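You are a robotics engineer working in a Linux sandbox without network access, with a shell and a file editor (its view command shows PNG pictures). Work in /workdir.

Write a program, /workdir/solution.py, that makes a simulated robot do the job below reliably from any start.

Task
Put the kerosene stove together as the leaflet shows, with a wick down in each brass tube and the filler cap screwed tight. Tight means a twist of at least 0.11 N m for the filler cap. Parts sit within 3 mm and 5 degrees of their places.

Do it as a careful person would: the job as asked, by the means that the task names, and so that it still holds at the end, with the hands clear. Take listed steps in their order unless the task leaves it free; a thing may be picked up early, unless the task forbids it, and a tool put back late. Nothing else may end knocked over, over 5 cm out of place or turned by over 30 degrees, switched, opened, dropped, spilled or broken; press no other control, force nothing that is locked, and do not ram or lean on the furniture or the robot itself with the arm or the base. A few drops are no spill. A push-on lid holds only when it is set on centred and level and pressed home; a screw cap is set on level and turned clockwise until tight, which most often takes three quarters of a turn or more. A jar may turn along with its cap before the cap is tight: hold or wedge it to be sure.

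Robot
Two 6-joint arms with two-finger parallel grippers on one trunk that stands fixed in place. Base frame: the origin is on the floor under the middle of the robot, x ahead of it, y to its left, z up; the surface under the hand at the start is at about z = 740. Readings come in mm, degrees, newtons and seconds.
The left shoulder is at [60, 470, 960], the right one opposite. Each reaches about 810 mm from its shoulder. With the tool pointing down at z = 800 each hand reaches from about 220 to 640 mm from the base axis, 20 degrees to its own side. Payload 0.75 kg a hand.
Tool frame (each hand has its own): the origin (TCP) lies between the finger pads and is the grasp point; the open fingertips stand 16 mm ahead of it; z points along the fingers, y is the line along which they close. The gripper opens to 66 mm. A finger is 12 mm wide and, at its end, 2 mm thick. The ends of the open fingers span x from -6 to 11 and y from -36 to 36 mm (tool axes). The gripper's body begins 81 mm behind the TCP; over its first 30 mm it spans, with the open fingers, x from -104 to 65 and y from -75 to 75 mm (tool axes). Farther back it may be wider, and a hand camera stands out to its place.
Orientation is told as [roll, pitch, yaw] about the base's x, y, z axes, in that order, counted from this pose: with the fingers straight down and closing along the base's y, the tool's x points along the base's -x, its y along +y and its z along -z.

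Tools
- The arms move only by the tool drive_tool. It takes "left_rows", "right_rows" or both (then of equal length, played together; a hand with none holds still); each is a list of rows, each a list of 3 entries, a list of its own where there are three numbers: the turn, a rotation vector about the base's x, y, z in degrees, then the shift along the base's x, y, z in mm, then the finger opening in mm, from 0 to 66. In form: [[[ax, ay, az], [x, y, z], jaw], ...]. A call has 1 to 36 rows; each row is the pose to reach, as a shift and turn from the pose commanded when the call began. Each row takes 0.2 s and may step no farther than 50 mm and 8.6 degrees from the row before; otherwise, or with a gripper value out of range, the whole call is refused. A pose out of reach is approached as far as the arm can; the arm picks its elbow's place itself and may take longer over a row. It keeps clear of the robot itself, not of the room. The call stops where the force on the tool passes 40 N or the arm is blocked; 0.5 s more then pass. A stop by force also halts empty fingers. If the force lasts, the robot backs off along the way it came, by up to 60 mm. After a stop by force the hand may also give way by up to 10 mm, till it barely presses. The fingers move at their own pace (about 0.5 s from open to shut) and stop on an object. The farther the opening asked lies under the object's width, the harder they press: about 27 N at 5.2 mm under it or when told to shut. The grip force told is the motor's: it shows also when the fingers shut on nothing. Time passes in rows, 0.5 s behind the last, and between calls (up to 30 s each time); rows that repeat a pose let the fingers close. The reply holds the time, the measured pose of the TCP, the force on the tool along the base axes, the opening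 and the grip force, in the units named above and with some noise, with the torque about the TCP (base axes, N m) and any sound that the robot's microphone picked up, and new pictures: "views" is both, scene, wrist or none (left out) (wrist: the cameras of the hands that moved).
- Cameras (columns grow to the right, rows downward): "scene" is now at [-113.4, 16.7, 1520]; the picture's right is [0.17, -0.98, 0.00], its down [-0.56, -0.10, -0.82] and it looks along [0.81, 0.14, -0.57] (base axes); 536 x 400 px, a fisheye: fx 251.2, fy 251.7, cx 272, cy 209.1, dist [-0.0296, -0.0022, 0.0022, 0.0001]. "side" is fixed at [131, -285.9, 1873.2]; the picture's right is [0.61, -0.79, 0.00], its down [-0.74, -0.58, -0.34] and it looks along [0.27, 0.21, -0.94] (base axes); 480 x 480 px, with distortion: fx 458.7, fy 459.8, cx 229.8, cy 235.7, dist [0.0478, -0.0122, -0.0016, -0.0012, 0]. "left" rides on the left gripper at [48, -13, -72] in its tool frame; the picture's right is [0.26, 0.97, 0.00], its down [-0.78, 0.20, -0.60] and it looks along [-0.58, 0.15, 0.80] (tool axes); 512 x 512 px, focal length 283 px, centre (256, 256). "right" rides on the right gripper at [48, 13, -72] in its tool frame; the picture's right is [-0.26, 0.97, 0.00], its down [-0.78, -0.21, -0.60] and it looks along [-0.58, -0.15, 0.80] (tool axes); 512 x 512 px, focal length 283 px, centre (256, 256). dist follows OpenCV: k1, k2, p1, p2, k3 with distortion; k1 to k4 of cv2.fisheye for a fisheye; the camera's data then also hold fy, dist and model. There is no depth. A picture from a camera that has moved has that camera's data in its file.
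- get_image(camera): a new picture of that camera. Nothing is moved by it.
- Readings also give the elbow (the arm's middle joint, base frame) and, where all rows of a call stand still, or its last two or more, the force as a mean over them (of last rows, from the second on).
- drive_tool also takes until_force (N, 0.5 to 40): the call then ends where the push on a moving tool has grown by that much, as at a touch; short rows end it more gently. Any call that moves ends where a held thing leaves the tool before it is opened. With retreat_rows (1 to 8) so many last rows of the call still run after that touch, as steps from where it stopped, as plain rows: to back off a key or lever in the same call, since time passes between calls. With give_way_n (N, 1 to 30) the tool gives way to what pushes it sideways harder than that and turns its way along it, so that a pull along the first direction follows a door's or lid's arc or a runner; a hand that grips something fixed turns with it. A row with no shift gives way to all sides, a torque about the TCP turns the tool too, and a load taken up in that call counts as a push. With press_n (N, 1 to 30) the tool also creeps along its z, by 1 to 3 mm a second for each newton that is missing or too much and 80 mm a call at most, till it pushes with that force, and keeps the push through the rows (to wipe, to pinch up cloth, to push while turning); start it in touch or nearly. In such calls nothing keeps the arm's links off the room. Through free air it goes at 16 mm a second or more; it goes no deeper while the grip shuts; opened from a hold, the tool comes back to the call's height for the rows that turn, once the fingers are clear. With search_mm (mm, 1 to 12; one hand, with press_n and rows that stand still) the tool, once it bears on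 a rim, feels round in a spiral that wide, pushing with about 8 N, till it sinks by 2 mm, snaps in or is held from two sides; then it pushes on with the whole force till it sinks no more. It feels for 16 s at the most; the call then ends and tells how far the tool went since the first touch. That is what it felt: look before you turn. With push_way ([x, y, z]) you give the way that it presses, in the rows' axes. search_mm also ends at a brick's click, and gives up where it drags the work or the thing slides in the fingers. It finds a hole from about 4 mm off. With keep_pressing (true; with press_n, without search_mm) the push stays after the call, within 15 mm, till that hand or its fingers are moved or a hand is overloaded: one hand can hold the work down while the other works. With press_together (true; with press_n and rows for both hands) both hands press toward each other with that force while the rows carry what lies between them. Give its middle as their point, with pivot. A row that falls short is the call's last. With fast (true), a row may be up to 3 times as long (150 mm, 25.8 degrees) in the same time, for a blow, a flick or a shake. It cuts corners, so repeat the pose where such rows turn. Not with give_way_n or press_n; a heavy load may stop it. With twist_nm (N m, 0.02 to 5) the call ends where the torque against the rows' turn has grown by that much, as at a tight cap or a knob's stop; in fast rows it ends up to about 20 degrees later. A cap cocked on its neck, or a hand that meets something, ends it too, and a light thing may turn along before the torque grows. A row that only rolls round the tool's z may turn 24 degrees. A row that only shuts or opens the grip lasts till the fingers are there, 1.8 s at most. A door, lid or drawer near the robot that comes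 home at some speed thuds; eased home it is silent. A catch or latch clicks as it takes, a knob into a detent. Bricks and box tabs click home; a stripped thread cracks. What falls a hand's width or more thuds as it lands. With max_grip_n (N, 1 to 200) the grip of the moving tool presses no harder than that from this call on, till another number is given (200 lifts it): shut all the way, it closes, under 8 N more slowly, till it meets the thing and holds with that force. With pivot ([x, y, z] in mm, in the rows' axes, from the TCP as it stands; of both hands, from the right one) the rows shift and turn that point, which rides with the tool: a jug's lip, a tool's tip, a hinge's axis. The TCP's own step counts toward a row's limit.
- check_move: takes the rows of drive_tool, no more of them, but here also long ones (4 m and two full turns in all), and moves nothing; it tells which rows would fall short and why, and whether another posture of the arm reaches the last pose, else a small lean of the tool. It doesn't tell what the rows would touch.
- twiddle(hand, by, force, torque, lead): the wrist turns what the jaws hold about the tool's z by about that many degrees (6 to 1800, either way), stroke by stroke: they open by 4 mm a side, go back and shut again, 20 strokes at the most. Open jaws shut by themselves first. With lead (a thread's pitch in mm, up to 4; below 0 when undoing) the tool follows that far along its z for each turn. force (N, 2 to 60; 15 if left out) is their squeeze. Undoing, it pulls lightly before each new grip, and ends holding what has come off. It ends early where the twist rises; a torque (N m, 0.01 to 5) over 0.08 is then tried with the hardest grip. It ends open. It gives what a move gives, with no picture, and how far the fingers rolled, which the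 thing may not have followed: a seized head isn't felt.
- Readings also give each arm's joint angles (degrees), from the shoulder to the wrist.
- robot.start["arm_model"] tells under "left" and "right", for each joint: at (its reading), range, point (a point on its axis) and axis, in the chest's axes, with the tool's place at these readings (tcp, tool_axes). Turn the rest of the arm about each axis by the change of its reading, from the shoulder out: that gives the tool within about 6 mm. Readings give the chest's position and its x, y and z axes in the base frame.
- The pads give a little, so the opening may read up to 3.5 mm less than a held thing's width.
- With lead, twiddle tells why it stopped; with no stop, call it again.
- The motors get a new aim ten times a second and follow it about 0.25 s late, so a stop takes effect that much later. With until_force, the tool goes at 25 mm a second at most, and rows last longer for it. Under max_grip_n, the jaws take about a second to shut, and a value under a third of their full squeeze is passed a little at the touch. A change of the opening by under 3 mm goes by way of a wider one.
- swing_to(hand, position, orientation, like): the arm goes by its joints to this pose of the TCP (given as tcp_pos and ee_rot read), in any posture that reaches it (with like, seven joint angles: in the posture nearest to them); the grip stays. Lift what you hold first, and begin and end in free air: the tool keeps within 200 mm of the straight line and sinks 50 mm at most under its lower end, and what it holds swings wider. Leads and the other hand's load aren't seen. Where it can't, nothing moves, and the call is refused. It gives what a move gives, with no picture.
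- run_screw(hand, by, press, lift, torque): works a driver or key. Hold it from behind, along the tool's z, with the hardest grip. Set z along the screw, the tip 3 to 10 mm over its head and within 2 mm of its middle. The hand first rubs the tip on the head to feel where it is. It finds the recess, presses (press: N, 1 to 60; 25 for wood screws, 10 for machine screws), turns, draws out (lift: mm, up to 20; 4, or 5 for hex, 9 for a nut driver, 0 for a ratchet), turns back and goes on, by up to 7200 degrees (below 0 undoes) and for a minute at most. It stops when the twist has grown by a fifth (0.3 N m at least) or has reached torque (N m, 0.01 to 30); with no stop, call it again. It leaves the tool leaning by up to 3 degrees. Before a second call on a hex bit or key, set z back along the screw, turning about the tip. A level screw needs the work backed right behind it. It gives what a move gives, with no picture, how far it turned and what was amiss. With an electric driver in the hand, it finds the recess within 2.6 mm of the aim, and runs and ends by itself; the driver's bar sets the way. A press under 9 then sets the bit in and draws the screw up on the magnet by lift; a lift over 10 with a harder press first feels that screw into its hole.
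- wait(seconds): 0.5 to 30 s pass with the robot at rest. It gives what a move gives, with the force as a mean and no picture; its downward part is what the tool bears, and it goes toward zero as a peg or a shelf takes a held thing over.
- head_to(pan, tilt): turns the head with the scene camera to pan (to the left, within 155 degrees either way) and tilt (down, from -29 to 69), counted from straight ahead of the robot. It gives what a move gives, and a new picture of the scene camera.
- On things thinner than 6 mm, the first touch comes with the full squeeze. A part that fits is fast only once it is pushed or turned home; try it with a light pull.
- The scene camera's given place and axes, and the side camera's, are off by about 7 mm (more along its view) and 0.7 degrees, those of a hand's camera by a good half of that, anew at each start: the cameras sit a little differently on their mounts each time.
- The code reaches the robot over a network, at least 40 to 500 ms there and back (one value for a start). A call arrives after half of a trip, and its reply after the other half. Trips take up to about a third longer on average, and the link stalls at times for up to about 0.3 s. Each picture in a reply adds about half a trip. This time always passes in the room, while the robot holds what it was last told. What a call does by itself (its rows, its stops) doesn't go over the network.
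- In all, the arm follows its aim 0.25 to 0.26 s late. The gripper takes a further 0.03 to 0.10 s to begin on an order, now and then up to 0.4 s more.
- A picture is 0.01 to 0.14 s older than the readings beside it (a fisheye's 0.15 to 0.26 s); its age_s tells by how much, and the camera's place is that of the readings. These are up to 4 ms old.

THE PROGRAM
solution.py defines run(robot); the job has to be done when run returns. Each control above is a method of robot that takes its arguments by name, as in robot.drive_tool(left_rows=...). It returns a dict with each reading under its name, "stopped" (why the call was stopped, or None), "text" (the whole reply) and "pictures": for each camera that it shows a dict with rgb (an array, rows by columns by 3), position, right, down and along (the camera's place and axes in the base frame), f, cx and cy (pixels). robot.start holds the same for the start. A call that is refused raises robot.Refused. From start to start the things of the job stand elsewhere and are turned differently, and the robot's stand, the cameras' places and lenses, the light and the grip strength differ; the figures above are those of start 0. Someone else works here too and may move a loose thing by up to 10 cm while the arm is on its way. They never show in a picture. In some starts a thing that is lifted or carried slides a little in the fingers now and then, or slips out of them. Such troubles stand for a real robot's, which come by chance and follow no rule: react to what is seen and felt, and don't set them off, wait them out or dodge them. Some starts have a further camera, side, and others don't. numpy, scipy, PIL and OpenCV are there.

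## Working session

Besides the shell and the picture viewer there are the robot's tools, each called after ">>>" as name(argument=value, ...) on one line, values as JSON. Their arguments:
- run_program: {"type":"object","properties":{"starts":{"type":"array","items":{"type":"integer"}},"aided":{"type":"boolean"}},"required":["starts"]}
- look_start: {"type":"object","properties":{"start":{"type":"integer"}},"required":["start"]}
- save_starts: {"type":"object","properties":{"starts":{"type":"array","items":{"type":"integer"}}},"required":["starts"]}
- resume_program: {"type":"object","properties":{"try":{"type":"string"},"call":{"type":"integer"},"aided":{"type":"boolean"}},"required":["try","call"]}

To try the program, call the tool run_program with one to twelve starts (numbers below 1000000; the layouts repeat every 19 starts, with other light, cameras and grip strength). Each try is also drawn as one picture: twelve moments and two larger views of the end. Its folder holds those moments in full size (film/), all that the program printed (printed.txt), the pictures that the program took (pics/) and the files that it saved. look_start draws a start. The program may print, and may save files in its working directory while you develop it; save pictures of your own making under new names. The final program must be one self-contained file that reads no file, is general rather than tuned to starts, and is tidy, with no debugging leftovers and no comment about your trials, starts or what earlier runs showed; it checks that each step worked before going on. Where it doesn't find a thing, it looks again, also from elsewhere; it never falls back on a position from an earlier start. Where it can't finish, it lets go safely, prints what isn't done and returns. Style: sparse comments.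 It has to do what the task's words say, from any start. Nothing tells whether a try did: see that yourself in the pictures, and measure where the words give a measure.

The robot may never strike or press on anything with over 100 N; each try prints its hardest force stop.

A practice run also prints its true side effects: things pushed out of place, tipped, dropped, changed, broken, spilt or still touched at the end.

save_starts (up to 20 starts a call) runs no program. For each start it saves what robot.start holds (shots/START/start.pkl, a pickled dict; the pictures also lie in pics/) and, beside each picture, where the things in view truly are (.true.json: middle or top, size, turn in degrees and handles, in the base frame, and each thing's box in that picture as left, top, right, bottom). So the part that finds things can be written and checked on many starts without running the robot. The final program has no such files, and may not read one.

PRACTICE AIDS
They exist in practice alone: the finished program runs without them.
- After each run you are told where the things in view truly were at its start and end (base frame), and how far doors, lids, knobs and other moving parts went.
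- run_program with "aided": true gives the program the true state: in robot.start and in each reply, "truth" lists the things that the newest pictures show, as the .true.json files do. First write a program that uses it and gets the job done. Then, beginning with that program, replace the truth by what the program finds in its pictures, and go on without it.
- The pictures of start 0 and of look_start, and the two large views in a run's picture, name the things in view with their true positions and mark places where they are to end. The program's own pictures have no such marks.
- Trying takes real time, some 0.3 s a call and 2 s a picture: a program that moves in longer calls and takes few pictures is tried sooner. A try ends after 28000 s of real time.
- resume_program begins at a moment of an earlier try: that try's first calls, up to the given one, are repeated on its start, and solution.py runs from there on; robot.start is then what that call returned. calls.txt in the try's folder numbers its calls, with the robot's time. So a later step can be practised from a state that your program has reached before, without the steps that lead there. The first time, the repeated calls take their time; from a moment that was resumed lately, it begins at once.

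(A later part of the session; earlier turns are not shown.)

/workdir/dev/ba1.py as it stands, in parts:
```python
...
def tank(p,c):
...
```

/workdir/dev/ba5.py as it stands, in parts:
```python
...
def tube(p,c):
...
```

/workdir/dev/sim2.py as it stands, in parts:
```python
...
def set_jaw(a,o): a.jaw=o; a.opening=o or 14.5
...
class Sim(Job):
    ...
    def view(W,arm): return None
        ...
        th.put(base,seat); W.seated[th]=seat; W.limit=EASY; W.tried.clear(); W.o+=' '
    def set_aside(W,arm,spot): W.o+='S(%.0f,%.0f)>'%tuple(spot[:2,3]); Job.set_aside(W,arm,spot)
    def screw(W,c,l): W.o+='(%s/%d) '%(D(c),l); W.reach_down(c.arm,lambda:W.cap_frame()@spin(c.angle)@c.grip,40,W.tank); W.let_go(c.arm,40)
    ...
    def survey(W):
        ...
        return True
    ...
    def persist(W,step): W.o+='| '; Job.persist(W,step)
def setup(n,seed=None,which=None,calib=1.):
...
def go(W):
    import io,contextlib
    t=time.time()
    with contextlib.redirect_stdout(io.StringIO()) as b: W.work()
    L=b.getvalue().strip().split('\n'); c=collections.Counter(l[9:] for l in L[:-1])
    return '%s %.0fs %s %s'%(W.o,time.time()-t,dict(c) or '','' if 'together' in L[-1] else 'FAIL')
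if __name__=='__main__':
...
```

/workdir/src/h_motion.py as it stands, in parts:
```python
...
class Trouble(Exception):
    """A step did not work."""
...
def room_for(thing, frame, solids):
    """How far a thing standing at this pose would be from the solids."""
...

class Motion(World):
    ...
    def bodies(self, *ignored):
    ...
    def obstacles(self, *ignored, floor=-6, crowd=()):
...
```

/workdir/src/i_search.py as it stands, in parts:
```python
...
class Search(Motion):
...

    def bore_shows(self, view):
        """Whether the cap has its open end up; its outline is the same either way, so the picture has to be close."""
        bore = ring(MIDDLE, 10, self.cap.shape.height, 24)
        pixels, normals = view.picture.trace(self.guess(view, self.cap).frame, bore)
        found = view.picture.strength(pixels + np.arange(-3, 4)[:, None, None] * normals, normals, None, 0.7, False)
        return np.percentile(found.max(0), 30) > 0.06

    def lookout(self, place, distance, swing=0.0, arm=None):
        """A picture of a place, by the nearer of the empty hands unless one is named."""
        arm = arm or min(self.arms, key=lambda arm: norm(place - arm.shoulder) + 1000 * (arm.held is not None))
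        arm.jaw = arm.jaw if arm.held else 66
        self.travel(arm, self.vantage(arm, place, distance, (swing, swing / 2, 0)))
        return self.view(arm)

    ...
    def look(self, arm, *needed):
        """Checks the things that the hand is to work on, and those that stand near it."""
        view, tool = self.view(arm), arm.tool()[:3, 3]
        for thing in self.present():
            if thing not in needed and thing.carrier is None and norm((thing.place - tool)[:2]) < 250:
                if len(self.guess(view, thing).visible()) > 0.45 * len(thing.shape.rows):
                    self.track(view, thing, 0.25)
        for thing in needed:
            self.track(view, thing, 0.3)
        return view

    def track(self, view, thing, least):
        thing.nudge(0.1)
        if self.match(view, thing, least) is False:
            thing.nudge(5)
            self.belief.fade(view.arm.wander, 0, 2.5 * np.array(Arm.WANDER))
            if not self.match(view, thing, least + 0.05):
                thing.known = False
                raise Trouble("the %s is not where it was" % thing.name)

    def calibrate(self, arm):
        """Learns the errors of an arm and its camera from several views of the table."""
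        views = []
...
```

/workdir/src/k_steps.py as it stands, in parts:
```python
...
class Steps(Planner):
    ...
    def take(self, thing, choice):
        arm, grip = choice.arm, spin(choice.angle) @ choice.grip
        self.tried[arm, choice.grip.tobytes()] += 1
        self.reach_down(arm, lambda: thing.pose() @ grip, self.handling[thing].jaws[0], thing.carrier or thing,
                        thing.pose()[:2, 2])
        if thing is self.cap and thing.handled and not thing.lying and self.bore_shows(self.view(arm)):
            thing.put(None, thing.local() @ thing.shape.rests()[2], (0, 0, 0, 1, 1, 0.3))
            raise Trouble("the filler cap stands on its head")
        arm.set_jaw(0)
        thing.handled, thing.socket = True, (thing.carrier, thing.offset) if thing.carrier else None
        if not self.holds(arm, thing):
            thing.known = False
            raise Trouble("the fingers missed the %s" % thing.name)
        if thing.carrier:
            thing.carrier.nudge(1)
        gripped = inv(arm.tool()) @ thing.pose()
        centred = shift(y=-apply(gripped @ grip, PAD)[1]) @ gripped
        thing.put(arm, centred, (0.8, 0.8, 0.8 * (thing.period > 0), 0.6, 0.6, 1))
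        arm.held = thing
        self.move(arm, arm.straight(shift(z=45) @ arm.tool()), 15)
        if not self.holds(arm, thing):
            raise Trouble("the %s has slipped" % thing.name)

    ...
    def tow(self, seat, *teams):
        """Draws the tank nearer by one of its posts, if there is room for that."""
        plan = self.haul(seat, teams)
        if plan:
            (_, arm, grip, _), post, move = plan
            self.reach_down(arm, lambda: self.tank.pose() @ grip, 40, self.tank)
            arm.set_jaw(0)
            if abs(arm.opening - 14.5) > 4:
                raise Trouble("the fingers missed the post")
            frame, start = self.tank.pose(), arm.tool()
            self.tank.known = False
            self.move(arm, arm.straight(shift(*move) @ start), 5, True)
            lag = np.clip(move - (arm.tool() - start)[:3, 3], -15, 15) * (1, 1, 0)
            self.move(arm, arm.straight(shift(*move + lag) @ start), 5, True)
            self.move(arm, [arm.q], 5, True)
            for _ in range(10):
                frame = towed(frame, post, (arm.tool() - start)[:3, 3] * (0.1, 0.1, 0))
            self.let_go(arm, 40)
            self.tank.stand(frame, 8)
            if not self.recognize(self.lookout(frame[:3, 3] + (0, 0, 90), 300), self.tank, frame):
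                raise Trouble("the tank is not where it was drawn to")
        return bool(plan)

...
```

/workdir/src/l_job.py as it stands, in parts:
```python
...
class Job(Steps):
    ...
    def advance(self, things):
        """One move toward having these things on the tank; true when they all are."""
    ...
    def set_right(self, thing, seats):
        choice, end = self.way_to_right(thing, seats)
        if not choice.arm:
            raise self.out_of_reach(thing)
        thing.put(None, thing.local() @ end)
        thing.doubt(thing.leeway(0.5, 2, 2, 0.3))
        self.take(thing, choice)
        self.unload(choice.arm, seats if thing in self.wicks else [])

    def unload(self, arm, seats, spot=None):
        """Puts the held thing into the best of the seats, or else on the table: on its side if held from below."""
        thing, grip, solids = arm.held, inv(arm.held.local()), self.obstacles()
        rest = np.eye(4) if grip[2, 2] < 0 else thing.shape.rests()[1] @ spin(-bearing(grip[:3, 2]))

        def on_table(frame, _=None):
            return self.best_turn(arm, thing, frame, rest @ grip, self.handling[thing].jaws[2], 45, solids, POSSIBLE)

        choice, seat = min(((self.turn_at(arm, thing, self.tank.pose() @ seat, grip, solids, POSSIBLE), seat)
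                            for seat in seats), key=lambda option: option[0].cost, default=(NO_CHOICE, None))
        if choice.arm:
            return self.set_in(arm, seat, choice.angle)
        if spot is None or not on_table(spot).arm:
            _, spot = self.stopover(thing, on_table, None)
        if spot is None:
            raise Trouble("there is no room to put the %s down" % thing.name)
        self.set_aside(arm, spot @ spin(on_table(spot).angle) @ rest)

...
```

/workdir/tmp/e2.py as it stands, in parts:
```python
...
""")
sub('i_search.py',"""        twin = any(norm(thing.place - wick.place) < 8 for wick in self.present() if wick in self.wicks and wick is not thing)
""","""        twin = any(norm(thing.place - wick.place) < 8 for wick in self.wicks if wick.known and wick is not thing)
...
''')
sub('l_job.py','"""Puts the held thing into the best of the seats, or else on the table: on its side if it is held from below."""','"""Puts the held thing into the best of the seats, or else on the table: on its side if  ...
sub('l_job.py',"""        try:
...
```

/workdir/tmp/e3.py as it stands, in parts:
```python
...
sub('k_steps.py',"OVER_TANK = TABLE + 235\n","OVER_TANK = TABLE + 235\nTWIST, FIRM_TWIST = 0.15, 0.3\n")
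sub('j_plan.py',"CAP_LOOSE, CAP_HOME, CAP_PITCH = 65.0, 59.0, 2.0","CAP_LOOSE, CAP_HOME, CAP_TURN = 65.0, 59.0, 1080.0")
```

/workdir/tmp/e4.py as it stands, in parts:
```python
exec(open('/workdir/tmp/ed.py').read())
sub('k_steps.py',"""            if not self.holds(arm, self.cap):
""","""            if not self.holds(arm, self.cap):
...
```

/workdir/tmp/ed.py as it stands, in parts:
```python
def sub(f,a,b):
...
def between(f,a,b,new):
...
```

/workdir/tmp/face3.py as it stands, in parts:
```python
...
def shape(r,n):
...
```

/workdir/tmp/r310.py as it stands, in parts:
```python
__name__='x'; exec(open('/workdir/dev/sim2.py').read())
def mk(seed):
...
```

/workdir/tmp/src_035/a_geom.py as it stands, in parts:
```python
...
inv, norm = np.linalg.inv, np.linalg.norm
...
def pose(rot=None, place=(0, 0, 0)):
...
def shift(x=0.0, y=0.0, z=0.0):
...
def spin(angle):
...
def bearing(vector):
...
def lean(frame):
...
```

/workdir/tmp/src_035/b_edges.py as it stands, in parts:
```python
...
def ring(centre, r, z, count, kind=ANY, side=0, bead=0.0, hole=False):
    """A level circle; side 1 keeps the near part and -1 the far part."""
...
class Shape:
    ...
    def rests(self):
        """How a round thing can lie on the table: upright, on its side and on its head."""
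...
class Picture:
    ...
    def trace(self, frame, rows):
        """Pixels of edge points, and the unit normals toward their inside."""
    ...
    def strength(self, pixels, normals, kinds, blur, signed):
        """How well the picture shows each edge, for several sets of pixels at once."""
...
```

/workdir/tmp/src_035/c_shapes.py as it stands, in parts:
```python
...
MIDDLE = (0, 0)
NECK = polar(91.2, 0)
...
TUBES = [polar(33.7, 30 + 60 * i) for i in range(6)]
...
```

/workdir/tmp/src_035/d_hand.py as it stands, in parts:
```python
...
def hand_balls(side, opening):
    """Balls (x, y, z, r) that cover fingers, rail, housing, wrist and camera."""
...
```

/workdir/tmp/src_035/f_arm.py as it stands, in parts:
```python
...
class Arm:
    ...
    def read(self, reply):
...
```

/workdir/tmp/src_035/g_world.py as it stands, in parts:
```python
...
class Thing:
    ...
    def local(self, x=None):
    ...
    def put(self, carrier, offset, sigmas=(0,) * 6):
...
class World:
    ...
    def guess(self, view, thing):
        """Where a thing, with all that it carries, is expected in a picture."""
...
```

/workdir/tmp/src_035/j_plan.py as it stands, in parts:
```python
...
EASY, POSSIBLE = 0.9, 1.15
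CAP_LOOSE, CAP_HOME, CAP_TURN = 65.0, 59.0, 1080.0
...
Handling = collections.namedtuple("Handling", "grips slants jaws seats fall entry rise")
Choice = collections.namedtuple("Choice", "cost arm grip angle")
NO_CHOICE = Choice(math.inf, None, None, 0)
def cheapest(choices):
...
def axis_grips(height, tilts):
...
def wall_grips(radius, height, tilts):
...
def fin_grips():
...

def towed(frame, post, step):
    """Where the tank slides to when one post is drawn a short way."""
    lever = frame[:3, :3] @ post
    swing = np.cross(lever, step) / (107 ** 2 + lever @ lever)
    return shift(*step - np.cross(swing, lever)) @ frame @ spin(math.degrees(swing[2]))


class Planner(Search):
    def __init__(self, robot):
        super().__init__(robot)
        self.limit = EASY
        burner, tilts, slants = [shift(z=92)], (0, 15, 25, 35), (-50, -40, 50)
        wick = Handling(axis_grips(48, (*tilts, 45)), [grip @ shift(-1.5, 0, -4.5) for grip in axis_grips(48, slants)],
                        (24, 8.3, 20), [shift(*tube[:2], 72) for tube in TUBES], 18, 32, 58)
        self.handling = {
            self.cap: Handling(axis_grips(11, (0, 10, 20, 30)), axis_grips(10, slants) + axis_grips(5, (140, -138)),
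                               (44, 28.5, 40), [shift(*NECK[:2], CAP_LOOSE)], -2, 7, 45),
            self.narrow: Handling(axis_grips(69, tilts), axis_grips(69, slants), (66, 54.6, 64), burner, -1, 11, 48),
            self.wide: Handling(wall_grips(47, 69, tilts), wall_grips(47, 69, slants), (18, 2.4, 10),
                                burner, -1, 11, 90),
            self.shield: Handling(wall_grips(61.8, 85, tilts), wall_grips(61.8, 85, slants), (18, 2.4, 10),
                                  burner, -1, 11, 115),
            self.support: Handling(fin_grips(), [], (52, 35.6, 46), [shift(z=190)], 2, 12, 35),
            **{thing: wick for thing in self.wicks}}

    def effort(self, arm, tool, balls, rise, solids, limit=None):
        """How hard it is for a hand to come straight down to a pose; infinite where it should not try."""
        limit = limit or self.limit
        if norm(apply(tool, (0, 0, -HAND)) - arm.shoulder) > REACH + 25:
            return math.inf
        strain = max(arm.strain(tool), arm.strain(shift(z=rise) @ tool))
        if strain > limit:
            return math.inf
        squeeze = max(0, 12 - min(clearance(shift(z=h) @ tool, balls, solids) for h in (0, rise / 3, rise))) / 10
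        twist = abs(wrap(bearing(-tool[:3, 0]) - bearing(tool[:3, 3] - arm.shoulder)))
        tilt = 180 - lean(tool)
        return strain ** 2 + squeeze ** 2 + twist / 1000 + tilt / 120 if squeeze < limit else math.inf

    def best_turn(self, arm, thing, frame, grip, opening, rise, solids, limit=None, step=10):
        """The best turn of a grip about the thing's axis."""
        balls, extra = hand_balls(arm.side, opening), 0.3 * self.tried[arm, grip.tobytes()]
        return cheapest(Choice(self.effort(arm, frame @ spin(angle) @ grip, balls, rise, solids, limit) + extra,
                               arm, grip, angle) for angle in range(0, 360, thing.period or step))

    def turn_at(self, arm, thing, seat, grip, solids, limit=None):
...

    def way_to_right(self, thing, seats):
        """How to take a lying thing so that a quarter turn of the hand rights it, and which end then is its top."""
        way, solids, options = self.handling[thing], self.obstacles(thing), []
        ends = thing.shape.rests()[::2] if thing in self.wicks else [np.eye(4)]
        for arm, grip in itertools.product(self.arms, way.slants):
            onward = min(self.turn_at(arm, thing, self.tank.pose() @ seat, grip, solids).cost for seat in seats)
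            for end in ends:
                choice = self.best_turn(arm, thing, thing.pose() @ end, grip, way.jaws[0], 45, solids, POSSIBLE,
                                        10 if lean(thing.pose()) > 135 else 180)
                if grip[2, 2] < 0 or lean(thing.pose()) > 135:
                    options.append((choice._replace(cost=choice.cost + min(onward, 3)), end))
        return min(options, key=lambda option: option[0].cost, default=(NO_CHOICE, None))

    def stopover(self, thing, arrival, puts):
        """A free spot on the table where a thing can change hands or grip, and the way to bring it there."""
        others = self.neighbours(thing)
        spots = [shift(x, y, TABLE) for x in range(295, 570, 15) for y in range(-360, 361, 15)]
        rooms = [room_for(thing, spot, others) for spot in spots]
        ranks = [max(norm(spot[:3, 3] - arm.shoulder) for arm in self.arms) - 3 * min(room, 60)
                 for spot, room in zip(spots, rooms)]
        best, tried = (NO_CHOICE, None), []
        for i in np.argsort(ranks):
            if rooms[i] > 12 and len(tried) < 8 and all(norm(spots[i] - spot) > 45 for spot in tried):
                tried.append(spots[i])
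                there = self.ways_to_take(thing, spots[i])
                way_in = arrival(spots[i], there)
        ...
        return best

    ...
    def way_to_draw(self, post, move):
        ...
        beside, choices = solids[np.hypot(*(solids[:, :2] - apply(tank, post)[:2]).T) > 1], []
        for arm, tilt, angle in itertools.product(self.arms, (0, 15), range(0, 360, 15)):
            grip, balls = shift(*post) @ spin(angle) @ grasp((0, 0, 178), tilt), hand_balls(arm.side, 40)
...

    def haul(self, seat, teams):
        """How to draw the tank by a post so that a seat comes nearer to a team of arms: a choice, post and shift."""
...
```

View /workdir/tmp/m.png

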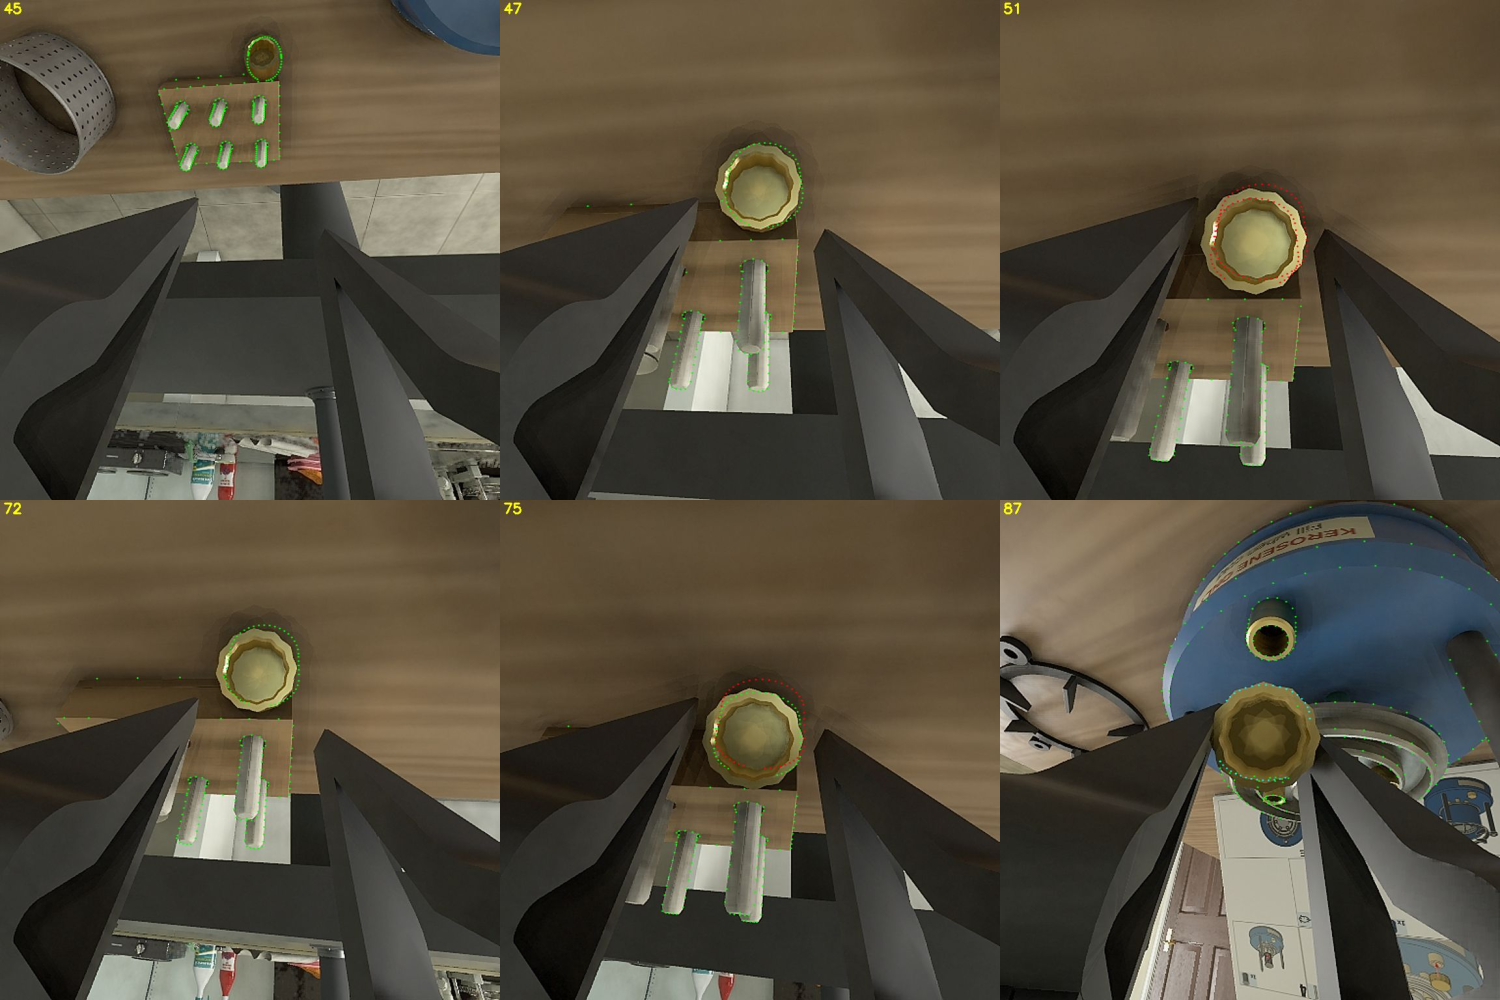

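```bash
cd /workdir && python3 - <<'E'
exec(open('/workdir/tmp/ed.py').read())
between('i_search.py','    def bore_shows(self','    def lookout(self','')
sub('i_search.py','''            self.track(view, thing, 0.3)
        return view
''','''            self.track(view, thing, 0.3)
        if self.cap in needed and self.cap.handled and self.bore_shows(view):
            self.cap.put(None, self.cap.local() @ self.cap.shape.rests()[2], (0, 0, 0, 1, 1, 0.3))
            raise Trouble("the filler cap is the other way round")
        return view

    def bore_shows(self, view):
        """Whether a close picture shows an opening where the cap's top should be; the outline does not tell."""
        frame, top = self.guess(view, self.cap).frame, self.cap.shape.height
        sight = inv(frame)[:3, 3] - (0, 0, top)
        pixels, normals = view.picture.trace(frame, ring(MIDDLE, 10.3, top, 24))
        found = view.picture.strength(pixels + np.arange(-3, 4)[:, None, None] * normals, normals, None, 0.7, False)
        return norm(sight) < min(150, 2.2 * sight[2]) and np.percentile(found.max(0), 30) > 0.065
''')
between('k_steps.py','        if thing is self.cap and thing.handled and not thing.lying','        arm.set_jaw(0)\n        thing.handled','')
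sub('j_plan.py','''        burner, tilts, slants = [shift(z=92)], (0, 15, 25, 35), (-50, -40, 50)
        wick = Handling(axis_grips(48, (*tilts, 45)), [grip @ shift(-1.5, 0, -4.5) for grip in axis_grips(48, slants)],
                        (24, 8.3, 20), [shift(*tube[:2], 72) for tube in TUBES], 18, 32, 58)
''','''        burner, tilts, slants = [shift(z=92)], (0, 15, 25, 35), (-50, -40, 50, 100)
        wick = Handling(axis_grips(48, (*tilts, 45)), [grip @ shift(-1.5, 0, -4.5) for grip in axis_grips(48, slants)],
                        (24, 8.3, 20), [shift(*tube[:2], 72) for tube in TUBES], 18, 32, 58)
''')
sub('j_plan.py','''wall_grips(47, 69, slants), (18, 2.4, 10),''','''wall_grips(47, 69, slants[:3]), (18, 2.4, 10),''')
sub('j_plan.py','''wall_grips(61.8, 85, slants), (18, 2.4, 10),''','''wall_grips(61.8, 85, slants[:3]), (18, 2.4, 10),''')
sub('j_plan.py','0.3 * self.tried[arm, grip.tobytes()]','0.3 * self.tried[arm, grip.tobytes()] ** 2')
sub('j_plan.py','''def towed(''','''def from_top(grip):
    return grip[2, 2] < -0.4


def towed(''')
between('j_plan.py','    def way_to_right(self','    def stopover(self','''    def way_to_right(self, thing, frame, seats=()):
        """How to take a lying thing so as to right it, or else to lay it better; and which end then is its top."""
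        way, solids, options = self.handling[thing], self.obstacles(thing), []
        ends = thing.shape.rests()[::2] if thing in self.wicks else [np.eye(4)]
        for arm, grip, end in itertools.product(self.arms, way.slants, ends):
            end = end @ spin(bearing(-(frame @ end)[2, :3]))
            choice = self.best_turn(arm, thing, frame @ end, grip, way.jaws[0], 45, solids, POSSIBLE,
                                    10 if lean(frame) > 135 else 180)
            if choice.arm:
                onward = [self.turn_at(arm, thing, self.tank.pose() @ seat, grip, solids).cost for seat in seats]
                options.append((choice._replace(cost=choice.cost + (min([*onward, 2]) if from_top(grip) else 6)), end))
        return min(options, key=lambda option: option[0].cost, default=(NO_CHOICE, None))

    def way_to_lay(self, arm, spot, rest):
        """The direction in which to lay the held thing on a spot so that it can be righted from there."""
        thing, grip, solids, choices = arm.held, inv(arm.held.local()), self.obstacles(), []
        for angle in range(0, 360, 20):
            frame = spot @ spin(angle) @ rest
            cost = self.effort(arm, frame @ grip, hand_balls(arm.side, self.handling[thing].jaws[2]), 45, solids,
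                               POSSIBLE)
            if cost < math.inf:
                choices.append(Choice(cost + min(self.way_to_right(thing, frame)[0].cost, 20), arm, grip, angle))
        return cheapest(choices)

''')
sub('l_job.py','''        choice, end = self.way_to_right(thing, seats)
''','''        seats = seats if thing in self.wicks else []
        choice, end = self.way_to_right(thing, thing.pose(), seats)
''')
sub('l_job.py','''        self.unload(choice.arm, seats if thing in self.wicks else [])
''','''        self.unload(choice.arm, seats)
''')
sub('l_job.py','''on its side if held from below."""''','''upright if it is held by its top."""''')
sub('l_job.py','''np.eye(4) if grip[2, 2] < 0 else''','''np.eye(4) if from_top(grip) else''')
sub('l_job.py','''            return self.best_turn(arm, thing, frame, rest @ grip, self.handling[thing].jaws[2], 45, solids, POSSIBLE)
''','''            if not from_top(grip):
                return self.way_to_lay(arm, frame, rest)
            return self.best_turn(arm, thing, frame, grip, self.handling[thing].jaws[2], 45, solids, POSSIBLE)
''')
E
awk 'length>120' src/*.py
cat > tmp/simlie.py <<'E'
__name__='x'; exec(open('/workdir/dev/sim2.py').read())
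def mk(n,which,seed):
    W=setup(n,seed); W.survey(); W.survey=lambda:True; rng=np.random.default_rng(seed+5)
    th=W.wicks[0] if which=='wick' else getattr(W,'cap' if which=='inv' else which); p0=th.place; rest=th.shape.rests()[2 if which=='inv' else 1]
    th.known=False
    for _ in range(500):
        t=rng.uniform(0,.7); p=p0+(W.tank.place-p0)*t+rng.normal(size=3)*50; F=shift(p[0],p[1],740)@spin(rng.uniform(0,360))
        if room_for(th,F,W.bodies(th)+list(W.bounds.values()))>(30 if which=='wick' else 12) and p[0]>250: break
    th.put(None,F@rest); th.handled=True
    W.work=lambda:(W.persist(lambda:(not th.lying and not any(a.held for a in W.arms)) or W.advance([th]) and False),print('together'))
    return W,p
for n in map(int,sys.argv[1].split(',')):
    for which in sys.argv[3:]:
        W,p=mk(n,which,n*100+len(which)+int(sys.argv[2])*10000)
        try: r=go(W)
        except Trouble: r=W.o+' FAIL'
        print(n,which,'(%.0f,%.0f)'%tuple(p[:2]),r,flush=True)
E
timeout 550 python3 tmp/simlie.py 0,1,2,3,4,5,6,7,8,9,10 1 inv cap wick narrow | cut -c1-200; cat tmp/sim/a1.txt | cut -c1-250
```

```text
0 inv (411,42) | r140S(309,-113)>r50  15s {'there is no room to put the filler cap down': 1} 
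0 cap (411,42) | l100S(324,-8)>r50  14s {'there is no room to put the filler cap down': 1} 
0 wick (394,187) | l50  1s  
0 narrow (296,-252) | r100S(292,-92)>l50S(310,-60)> 14s  
1 inv (369,-10) | l140S(333,0)>l100S(309,52)>r50 FAIL
1 cap (369,-10) | r50 FAIL
1 wick (425,77) | l100S(390,36)>r50  11s  
1 narrow (313,-134) | r50S(325,-285)> 7s  
2 inv (277,310) | l140S(319,-100)>r50 FAIL
2 cap (277,310) | l50S(325,-45)> 8s  
2 wick (380,71) | l50  1s  
2 narrow (380,86) | l50S(310,60)> 7s  
3 inv (486,83) | l138S(363,-43)>r100S(361,-95)>l50  20s {'there is no room to put the filler cap down': 1} 
3 cap (486,83) | l100S(324,7)>r50  17s {'there is no room to put the filler cap down': 1} 
3 wick (458,45) | l100S(320,27)>r50  13s  
3 narrow (412,-174) | find find find find find find find find find  FAIL
4 inv (273,-184) | r140S(344,-111)>r50S(370,45)> 15s  
4 cap (273,-184) | r100S(374,-156)>r50S(370,45)> 16s  
4 wick (370,43) | l100S(315,84)>l50  11s  
4 narrow (326,-239) | r100S(351,-228)>r50S(385,-240)> 13s  
5 inv (282,78) | l140S(364,55)>l50  12s {'there is no room to put the filler cap down': 1} 
5 cap (282,78) | r50  5s {'there is no room to put the filler cap down': 1} 
5 wick (408,83) | l50  1s  
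5 narrow (274,-156) | r50S(310,-180)> 7s  
6 inv (494,-32) | find find find find find find find find find  FAIL
6 cap (494,-32) | find find find find find find find find find  FAIL
6 wick (297,60) | r50  3s  
6 narrow (436,-317) | r50S(340,-120)> 5s  
7 inv (378,-184) | r140S(389,-201)>r50S(385,-195)> 10s  
7 cap (378,-184) | r100S(389,-201)>r50S(385,-195)> 11s  
7 wick (391,104) | l100S(375,78)>l50  9s  
7 narrow (320,-13) | l50S(370,75)> 5s  
8 inv (331,49) | l140S(311,7)>r50  12s {'there is no room to put the filler cap down': 1} 
8 cap (331,49) | l140S(311,7)>r50  12s {'there is no room to put the filler cap down': 1} 
8 wick (342,77) | l50  2s  
8 narrow (302,-114) | l50S(310,45)> 6s  
9 inv (477,59) | find find find find find find find find find  FAIL
9 cap (477,59) | find find find find find find find find find  FAIL
9 wick (368,238) | l50  1s  
9 narrow (361,26) | l50S(325,45)> 6s  
10 inv (466,131) | l140S(354,-83)>r50  17s {'there is no room to put the filler cap down': 1} 
10 cap (466,131) | find find find find find find find find find  FAIL
 4  (524,-48) | | r0S(355,-60)>l30 TOW(526,34) TOW(477,28) (l20/60) | l35 l35 l25 l15 l25 l15 | r35 | l25 | l25 | r25  49s  
 4 tank (546,-1) | | TOW(495,-54) TOW(455,-116) TOW(412,-37) TOW(455,-116) TOW(413,-37) TOW(455,-116) TOW(413,-37) TOW(455,-116) TOW(413,-37) TOW(455,-116) TOW(413,-37) TOW(455,-116) TOW(413,-37) TOW(455,-116) TOW(413,-37) TOW(456,-116) TOW(413,-37) 
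 6  (516,-168) | | l0S(325,0)>r0 (r20/60) | r35 r15 r25 r15 r15 r25 | r15 | l15S(340,-90)>r0 | l0S(325,-75)>r0 | r0  53s  
 6 tank (531,-240) | | l0S(325,0)>r0 (r20/60) | r15 r15 r25 r25 r35 r15 | r0 | l0S(325,-60)>r0 | l0S(325,-75)>r0 | r0  53s  
 8  (481,-24) | | r0 (r30/60) | l35 l25 r35 l25 l35 l35 | r25 | l35 | l35 | r25  28s  
 8 tank (441,7) | | r0 (l30/60) | l35 l25 l15 l25 l25 l15 | r25 | l25 | l25 | r25  31s  
10  (525,-80) | | l30 (r30/60) | r35 r35 r25 l45 r35 r45 | r25 | l0S(340,-15)>r25 | l25S(325,-15)>r25 | r25  58s  
10 tank (445,-71) | | l20 (r30/60) | r25 r45 r35 l35 l45 l35 | r15 | l35 | TOW(393,-57) l35 | r0  86s  
12  (507,17) | | l10 (l20/50) | l35 l25 l35 l35 l25 l25 | l35 | l35 | l35 | r0S(310,-75)>l25  35s  
12 tank (554,61) | | l10 (l20/60) | l45 l25 l35 l35 l25 l25 | l35 | l35 | l35 | r0S(340,-45)>l25  32s  
14  (451,-37) | | r10 (r30/60) | r35 l35 l25 l35 l35 l25 | r15 | l35 | l35 | r12  37s  
14 tank (461,-92) | | r10 (r20/60) | l45 r35 l45 r45 r45 r45 | r15 | l0S(295,15)>r0 | l0S(295,15)>r0 | r0  53s  
16  (478,-130) | | TOW(469,-103) TOW(452,-169) r30 (r0/40) | r15 r15 r25 r25 r0 r15 | r0 | l0S(295,-75)>r0 | l25S(430,30)>r15 | r0  53s  
16 tank (543,-88) | | TOW(457,-110) TOW(461,-159) l10S(340,-45)>r10 (r0/40) | r15 r15 r25 r15 r0 r25 | r0 | l0S(295,-75)>r0 | l25S(295,-75)>r0 | r0  64s  
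```

```bash
cd /workdir; cat tmp/sim/a1.txt | tail -n +15 | cut -c1-260; sed -n 2p tmp/sim/a1.txt | rev | cut -c1-200 | rev; ps aux | grep -c "sim2.py"; diff <(cat tmp/src_035/*.py) <(cat src/*.py) | head -150
```

```text
18  (576,-24) | | r20 (r30/60) | l45 TOW(543,5) l35 l45 l45 l45 l35 | l35 | l35 | TOW(479,-10) l35 | r25  25s  
18 tank (644,-43) | | r30 (r30/60) | l25S(460,-15)>r45 l25S(460,-15)>r45 find find find find find find find find find  1239s {'the tank is out of reach': 10} FAIL
 3  (545,-99) | | l0S(325,0)>r0 (r20/60) | r35 r35 r25 r25 r15 r15 | r25 | l0S(340,-60)>r25 | l0S(340,-75)>r25 | r25  58s  
 3 tank (452,-67) | | l30 (r20/60) | r35 r25 r15 r25 l25 l35 | r15 | l35 | l35 | r0  32s  
 5  (463,-77) | | r20 (r30/60) | r35 r45 l45 r45 l45 l35 | r15 | l35 | l0S(295,30)>r15 | r0  49s  
 5 tank (545,-80) | | r20 (r30/50) | r45 r35 r45 r45 l45 TOW(491,-46) l45 | r25 | l35 | l0S(295,0)>r35 | r25  36s  
 7  (542,-93) | | r0 (r20/60) | TOW(496,-51) l45 l45 l35 l45 l35 TOW(484,-28) l35 | r25 | l35 | l35 | r25  32s  
 7 tank (477,-45) | | r0 (r30/60) | l35 l25 l45 l35 l25 l45 | r25 | l35 | l35 | r25  31s  
 9  (501,-93) | | l30 (l30/50) | l45 r35 l45 r35 r45 r35 | r15 | l0S(325,0)>r15 | l0S(325,0)>r25 | r0  57s  
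 9 tank (488,-37) | | l10 (l30/60) | l45 l35 l45 l35 l45 r45 | r25 | l35 | l35 | r25  33s  
11  (497,29) | | l10 (l30/50) | l25 l15 l35 l35 l25 l15 | l25 | l35 | l35 | r0S(310,-120)>l25  49s  
11 tank (543,-7) | | r20 (r30/50) | l45 l45 l35 l25 l45 l35 | r35 | l0S(355,105)>r35 | TOW(503,56) l25 | r0S(310,-45)>l25  53s  
13  (567,-18) | | r20 (r30/50) | l45 l45 TOW(508,23) l35 l25 l35 l35 | r35 | l35 | l35 | TOW(448,-19) r25  28s  
13 tank (514,-86) | | r0 (r20/50) | l45 l45 TOW(480,-34) l35 l45 l35 l45 | r25 | l35 | l35 | r25  36s  
15  (418,-77) | | r0 (r20/60) | r25 r35 r25 l35 l25 r35 | r0 | l35 | l35 | r0  48s  
15 tank (478,-102) | | r0 (r20/60) | r35 r35 r25 l45 r25 r45 | r15 | l0S(310,-15)>r0 | l0S(295,-15)>r0 | r0  88s  
2
985c985
<         self.tried = collections.Counter()  # grips and viewpoints used since the last success; they cost more
---
>         self.tried = collections.Counter()  # things, grips and viewpoints used since the last success
1006c1006
<         high = solids if norm((goal - start)[:2, 3]) < 80 else self.obstacles(floor=CLUTTER, crowd=crowd)
---
>         high = self.obstacles() if norm((goal - start)[:2, 3]) < 80 else self.obstacles(floor=CLUTTER)
1016c1016,1017
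<             options.append((min(room(across, high) - 20, room(up + down) - ends + 2), up + [over] + down))
---
>             passing = room(across, crowd) - min(room([up[-1], over], crowd), 20)
>             options.append((min(room(across, high) - 20, passing, room(up + down) - ends + 2), up + [over] + down))
1032a1034,1037
>         """Takes a hand out of the way, and the other one first if that blocks it."""
>         def way_out(hand):
>             return self.route(hand, pointing((330, -hand.side * 520, 1080), 0, 10))
> 
1034c1039,1042
<             self.move(arm, self.route(arm, pointing((330, -arm.side * 520, 1080), 0, 10)))
---
>             path = way_out(arm)
>             if not path:
>                 self.move(self.other(arm), way_out(self.other(arm)))
>             self.move(arm, path or way_out(arm))
1121,1124c1129
<         upright, side, inverted = thing.shape.rests()
<         rests = [(spin(angle), 0) for angle in range(0, thing.period or 1, 15)]
<         if thing is self.cap:
<             rests.append((inverted, 0))
---
>         side, rests = thing.shape.rests()[1], [(spin(angle), 0) for angle in range(0, thing.period or 1, 15)]
1188a1194,1196
>         if self.cap in needed and self.cap.handled and self.bore_shows(view):
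>             self.cap.put(None, self.cap.local() @ self.cap.shape.rests()[2], (0, 0, 0, 1, 1, 0.3))
>             raise Trouble("the filler cap is the other way round")
1190a1199,1206
>     def bore_shows(self, view):
>         """Whether a close picture shows an opening where the cap's top should be; the outline does not tell."""
>         frame, top = self.guess(view, self.cap).frame, self.cap.shape.height
>         sight = inv(frame)[:3, 3] - (0, 0, top)
>         pixels, normals = view.picture.trace(frame, ring(MIDDLE, 10.3, top, 24))
>         found = view.picture.strength(pixels + np.arange(-3, 4)[:, None, None] * normals, normals, None, 0.7, False)
>         return norm(sight) < min(150, 2.2 * sight[2]) and np.percentile(found.max(0), 30) > 0.065
> 
1261a1278,1281
> def from_top(grip):
>     return grip[2, 2] < -0.4
> 
> 
1273c1293
<         burner, tilts, slants = [shift(z=92)], (0, 15, 25, 35), (-50, -40, 50)
---
>         burner, tilts, slants = [shift(z=92)], (0, 15, 25, 35), (-50, -40, 50, 100)
1280c1300
<             self.wide: Handling(wall_grips(47, 69, tilts), wall_grips(47, 69, slants), (18, 2.4, 10),
---
>             self.wide: Handling(wall_grips(47, 69, tilts), wall_grips(47, 69, slants[:3]), (18, 2.4, 10),
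1282c1302
<             self.shield: Handling(wall_grips(61.8, 85, tilts), wall_grips(61.8, 85, slants), (18, 2.4, 10),
---
>             self.shield: Handling(wall_grips(61.8, 85, tilts), wall_grips(61.8, 85, slants[:3]), (18, 2.4, 10),
1302c1322
<         balls, extra = hand_balls(arm.side, opening), 0.3 * self.tried[arm, grip.tobytes()]
---
>         balls, extra = hand_balls(arm.side, opening), 0.3 * self.tried[arm, grip.tobytes()] ** 2
1337,1338c1357,1358
<     def way_to_right(self, thing, seats):
<         """How to take a lying thing so that a quarter turn of the hand rights it, and which end then is its top."""
---
>     def way_to_right(self, thing, frame, seats=()):
>         """How to take a lying thing so as to right it, or else to lay it better; and which end then is its top."""
1341,1347c1361,1367
<         for arm, grip in itertools.product(self.arms, way.slants):
<             onward = min(self.turn_at(arm, thing, self.tank.pose() @ seat, grip, solids).cost for seat in seats)
<             for end in ends:
<                 choice = self.best_turn(arm, thing, thing.pose() @ end, grip, way.jaws[0], 45, solids, POSSIBLE,
<                                         10 if lean(thing.pose()) > 135 else 180)
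<                 if grip[2, 2] < 0 or lean(thing.pose()) > 135:
<                     options.append((choice._replace(cost=choice.cost + min(onward, 3)), end))
---
>         for arm, grip, end in itertools.product(self.arms, way.slants, ends):
>             end = end @ spin(bearing(-(frame @ end)[2, :3]))
>             choice = self.best_turn(arm, thing, frame @ end, grip, way.jaws[0], 45, solids, POSSIBLE,
>                                     10 if lean(frame) > 135 else 180)
>             if choice.arm:
>                 onward = [self.turn_at(arm, thing, self.tank.pose() @ seat, grip, solids).cost for seat in seats]
>                 options.append((choice._replace(cost=choice.cost + (min([*onward, 2]) if from_top(grip) else 6)), end))
1349a1370,1380
>     def way_to_lay(self, arm, spot, rest):
>         """The direction in which to lay the held thing on a spot so that it can be righted from there."""
>         thing, grip, solids, choices = arm.held, inv(arm.held.local()), self.obstacles(), []
>         for angle in range(0, 360, 20):
>             frame = spot @ spin(angle) @ rest
>             cost = self.effort(arm, frame @ grip, hand_balls(arm.side, self.handling[thing].jaws[2]), 45, solids,
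>                                POSSIBLE)
>             if cost < math.inf:
>                 choices.append(Choice(cost + min(self.way_to_right(thing, frame)[0].cost, 20), arm, grip, angle))
>         return cheapest(choices)
> 
1647c1678,1679
<             self.unload(holder, seats)
---
>             self.tried[holder.held] += 1
>             self.unload(holder, seats if self.tried[holder.held] % 3 else [])  # a grip that keeps failing is renewed
1681c1713,1714
<         choice, end = self.way_to_right(thing, seats)
---
>         seats = seats if thing in self.wicks else []
>         choice, end = self.way_to_right(thing, thing.pose(), seats)
1687c1720
<         self.unload(choice.arm, seats if thing in self.wicks else [])
---
>         self.unload(choice.arm, seats)
1690c1723
<         """Puts the held thing into the best of the seats, or else on the table: on its side if held from below."""
---
>         """Puts the held thing into the best of the seats, or else on the table: upright if it is held by its top."""
1692c1725
<         rest = np.eye(4) if grip[2, 2] < 0 else thing.shape.rests()[1] @ spin(-bearing(grip[:3, 2]))
---
>         rest = np.eye(4) if from_top(grip) else thing.shape.rests()[1] @ spin(-bearing(grip[:3, 2]))
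1695c1728,1730
<             return self.best_turn(arm, thing, frame, rest @ grip, self.handling[thing].jaws[2], 45, solids, POSSIBLE)
---
>             if not from_top(grip):
>                 return self.way_to_lay(arm, frame, rest)
>             return self.best_turn(arm, thing, frame, grip, self.handling[thing].jaws[2], 45, solids, POSSIBLE)bash: rev: command not found
bash: rev: command not found
```

```bash
cd /workdir && pkill -f sim2.py; python3 - <<'E'
exec(open('/workdir/tmp/ed.py').read())
between('j_plan.py','        burner, tilts, slants =','    def effort(','''        burner, tilts, slants, flats = [shift(z=92)], (0, 15, 25, 35), (-50, -40, 42, 50), (-115, -90, 90, 115)
        wick = Handling(axis_grips(48, (*tilts, 45)),
                        [grip @ shift(-1.5, 0, -4.5) for grip in axis_grips(48, slants + flats)],
                        (24, 8.3, 20), [shift(*tube[:2], 72) for tube in TUBES], 18, 32, 58)
        cap = Handling(axis_grips(11, (0, 10, 20, 30)),
                       axis_grips(10, slants) + axis_grips(5, (*flats, -138, 140, 155, 180)),
                       (44, 28.5, 40), [shift(*NECK[:2], CAP_LOOSE)], -2, 7, 45)
        self.handling = {
            self.narrow: Handling(axis_grips(69, tilts), axis_grips(69, slants + flats), (66, 54.6, 64),
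                                  burner, -1, 11, 48),
            self.wide: Handling(wall_grips(47, 69, tilts), wall_grips(47, 69, slants), (18, 2.4, 10),
                                burner, -1, 11, 90),
            self.shield: Handling(wall_grips(61.8, 85, tilts), wall_grips(61.8, 85, slants), (18, 2.4, 10),
                                  burner, -1, 11, 115),
            self.support: Handling(fin_grips(), [], (52, 35.6, 46), [shift(z=190)], 2, 12, 35),
            self.cap: cap, **{thing: wick for thing in self.wicks}}

''')
sub('j_plan.py','''def from_top(grip):
    return grip[2, 2] < -0.4
''','''def rest_for(grip):
    """Which of its rests a part takes when it is set down from this grip: 0 upright, 1 on its side, 2 on its head."""
    return int(np.digitize(grip[2, 2], (-0.45, 0.85)))
''')
between('j_plan.py','    def way_to_right(self','    def stopover(self','''    def way_to_right(self, thing, frame, seats=(), grips=None):
        """How to take a lying thing so as to right it, or else to lay it better; and which end then is its top."""
        way, solids, options = self.handling[thing], self.obstacles(thing), []
        ends, step = (thing.shape.rests()[::2], 180) if thing in self.wicks else ([np.eye(4)], 20)
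        for arm, grip, end in itertools.product(self.arms, grips or way.slants, ends):
            end = end @ spin(bearing(-(frame @ end)[2, :3]))
            choice = self.best_turn(arm, thing, frame @ end, grip, way.jaws[0], 45, solids, POSSIBLE, step)
            if choice.arm:
                onward = [self.turn_at(arm, thing, self.tank.pose() @ seat, grip, solids).cost for seat in seats]
                cost = choice.cost + (5 * rest_for(grip) or min([*onward, 2]) + grip[2, 2] * 4 + 3)
                options.append((choice._replace(cost=cost), end))
        return min(options, key=lambda option: option[0].cost, default=(NO_CHOICE, None))

    def way_to_lay(self, arm, spot, rest):
        """The direction in which to lay the held thing on a spot so that it can be righted from there."""
        thing, grip, solids, choices = arm.held, inv(arm.held.local()), self.obstacles(), []
        way = self.handling[thing]
        better = [slant for slant in way.slants if rest_for(slant) == rest_for(grip) - 1]
        for angle in range(0, 360, 20):
            frame = spot @ spin(angle) @ rest
            cost = self.effort(arm, frame @ grip, hand_balls(arm.side, way.jaws[2]), 45, solids, POSSIBLE)
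            if cost < math.inf:
                onward = self.way_to_right(thing, frame, (), better)[0].cost
                choices.append(Choice(cost + min(onward, 20), arm, grip, angle))
        return cheapest(choices)

''')
sub('j_plan.py','itertools.product(self.arms, (0, 15), range(0, 360, 15))','itertools.product(self.arms, (0, 15, 30), range(0, 360, 15))')
sub('l_job.py','''        seats = seats if thing in self.wicks else []
''','''        seats = seats if thing in self.wicks else []
''')
sub('l_job.py','''on the table: upright if it is held by its top."""''','''on the table in the way that its grip allows."""''')
sub('l_job.py','''        rest = np.eye(4) if from_top(grip) else thing.shape.rests()[1] @ spin(-bearing(grip[:3, 2]))
''','''        rest = thing.shape.rests()[rest_for(grip)] @ spin(-bearing(grip[:3, 2]) if rest_for(grip) else 0)
''')
sub('l_job.py','if not from_top(grip):','if rest_for(grip):')
sub('k_steps.py','''        plan = self.haul(seat, teams)
        if plan:
''','''        plan = self.tried[self.tank] < (3 if self.limit == EASY else 6) and self.haul(seat, teams)
        if plan:
            self.tried[self.tank] += 1
''')
E
awk 'length>120' src/*.py
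(timeout 500 python3 tmp/simlie.py 0,1,3,5 1 inv cap narrow | cut -c1-200 > tmp/sim/l1.txt & timeout 500 python3 tmp/simlie.py 6,8,9,10,2 1 inv cap | cut -c1-200 > tmp/sim/l2.txt; wait); cat tmp/sim/l1.txt tmp/sim/l2.txt
```

```text
0 inv (411,42) | r140S(306,-114)>r42S(325,-15)> 26s  
0 cap (411,42) | l90S(332,-13)>r40S(310,-180)> 33s  
0 narrow (296,-252) | r40S(310,-210)> 7s  
1 inv (369,-10) | l140S(304,40)>l50  17s {'there is no room to put the filler cap down': 1} 
1 cap (369,-10) | r50S(355,-240)> 9s  
1 narrow (313,-134) | r40S(325,-285)> 6s  
3 inv (486,83) | l138S(318,2)>r40S(355,-90)> 13s  
3 cap (486,83) | l115S(369,-38)>r50  16s {'there is no room to put the filler cap down': 1} 
3 narrow (412,-174) | r90S(391,-165)>r40S(385,-255)> 27s  
5 inv (282,78) | l140S(364,55)>l50  18s {'there is no room to put the filler cap down': 1} 
5 cap (282,78) | r40S(340,-240)> 7s  
5 narrow (274,-156) | r40S(310,-180)> 8s  
6 inv (494,-32) | find find find find find find find find find  FAIL
6 cap (494,-32) | find find find find find find find find find  FAIL
8 inv (331,49) | l140S(311,7)>r50  19s {'there is no room to put the filler cap down': 1} 
8 cap (331,49) | l90S(317,-2)>l40S(325,45)> 38s  
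9 inv (477,59) | l180S(325,135)>l140S(334,-160)>r42S(355,-210)> 38s  
9 cap (477,59) | find find find find find find find find find  FAIL
10 inv (466,131) | l140S(354,-83)>r40S(370,-195)> 17s  
10 cap (466,131) | l90S(317,13)>l40S(340,-45)> 25s  
2 inv (277,310) | l140S(319,-100)>r50 FAIL
2 cap (277,310) | l42S(325,-45)> 6s  
```

```bash
cd /workdir && python3 - <<'E'
exec(open('/workdir/tmp/ed.py').read())
sub('j_plan.py','''            if rooms[i] > 12 and len(tried) < 8 and all(norm(spots[i] - spot) > 45 for spot in tried):
''','''            if len(tried) >= (8 if puts or best[0].arm else 40):
                break
            if rooms[i] > 12 and all(norm(spots[i] - spot) > 45 for spot in tried):
''')
E
cat > tmp/r4.py <<'E'
__name__='x'; exec(open('/workdir/dev/sim2.py').read())
for n in map(int,sys.argv[1:]):
    W=setup(n,n*100+4+10000,'tank'); print(n,W.tank.place,go(W),flush=True)
E
(timeout 400 python3 tmp/simlie.py 1,2,3,5,8,11,12,13 1 inv cap | cut -c1-200 > tmp/sim/l1.txt & timeout 400 python3 tmp/r4.py 4 18 | cut -c1-400 > tmp/sim/l2.txt; wait); cat tmp/sim/l1.txt tmp/sim/l2.txt
```

```text
1 inv (369,-10) | l140S(304,40)>l50  33s {'there is no room to put the filler cap down': 1} 
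1 cap (369,-10) | r50S(355,-240)> 10s  
2 inv (277,310) | l140S(319,-100)>r50 FAIL
2 cap (277,310) | l42S(325,-45)> 6s  
3 inv (486,83) | l138S(318,2)>r40S(355,-90)> 13s  
3 cap (486,83) | l115S(369,-38)>r50  29s {'there is no room to put the filler cap down': 1} 
5 inv (282,78) | l140S(364,55)>l50  30s {'there is no room to put the filler cap down': 1} 
5 cap (282,78) | r40S(340,-240)> 11s  
8 inv (331,49) | l140S(311,7)>r50  27s {'there is no room to put the filler cap down': 1} 
4 [546.46  -1.29 740.  ] | | TOW(495,-54) TOW(455,-116) TOW(405,-24) find r20 (l10/50) | l25 l15 l25 l15 l25 l15 | r15 | l25 | l25 | r0  70s {'the tank is out of reach': 1} 
18 [643.6  -43.14 740.  ] | | r30 (r30/60) | TOW(581,-30) l45 l45 TOW(543,-3) l45 l45 l45 l15S(400,0)>r45 | r35 | l0S(400,105)>r35 | TOW(477,-14) l35 | r25  95s  
```

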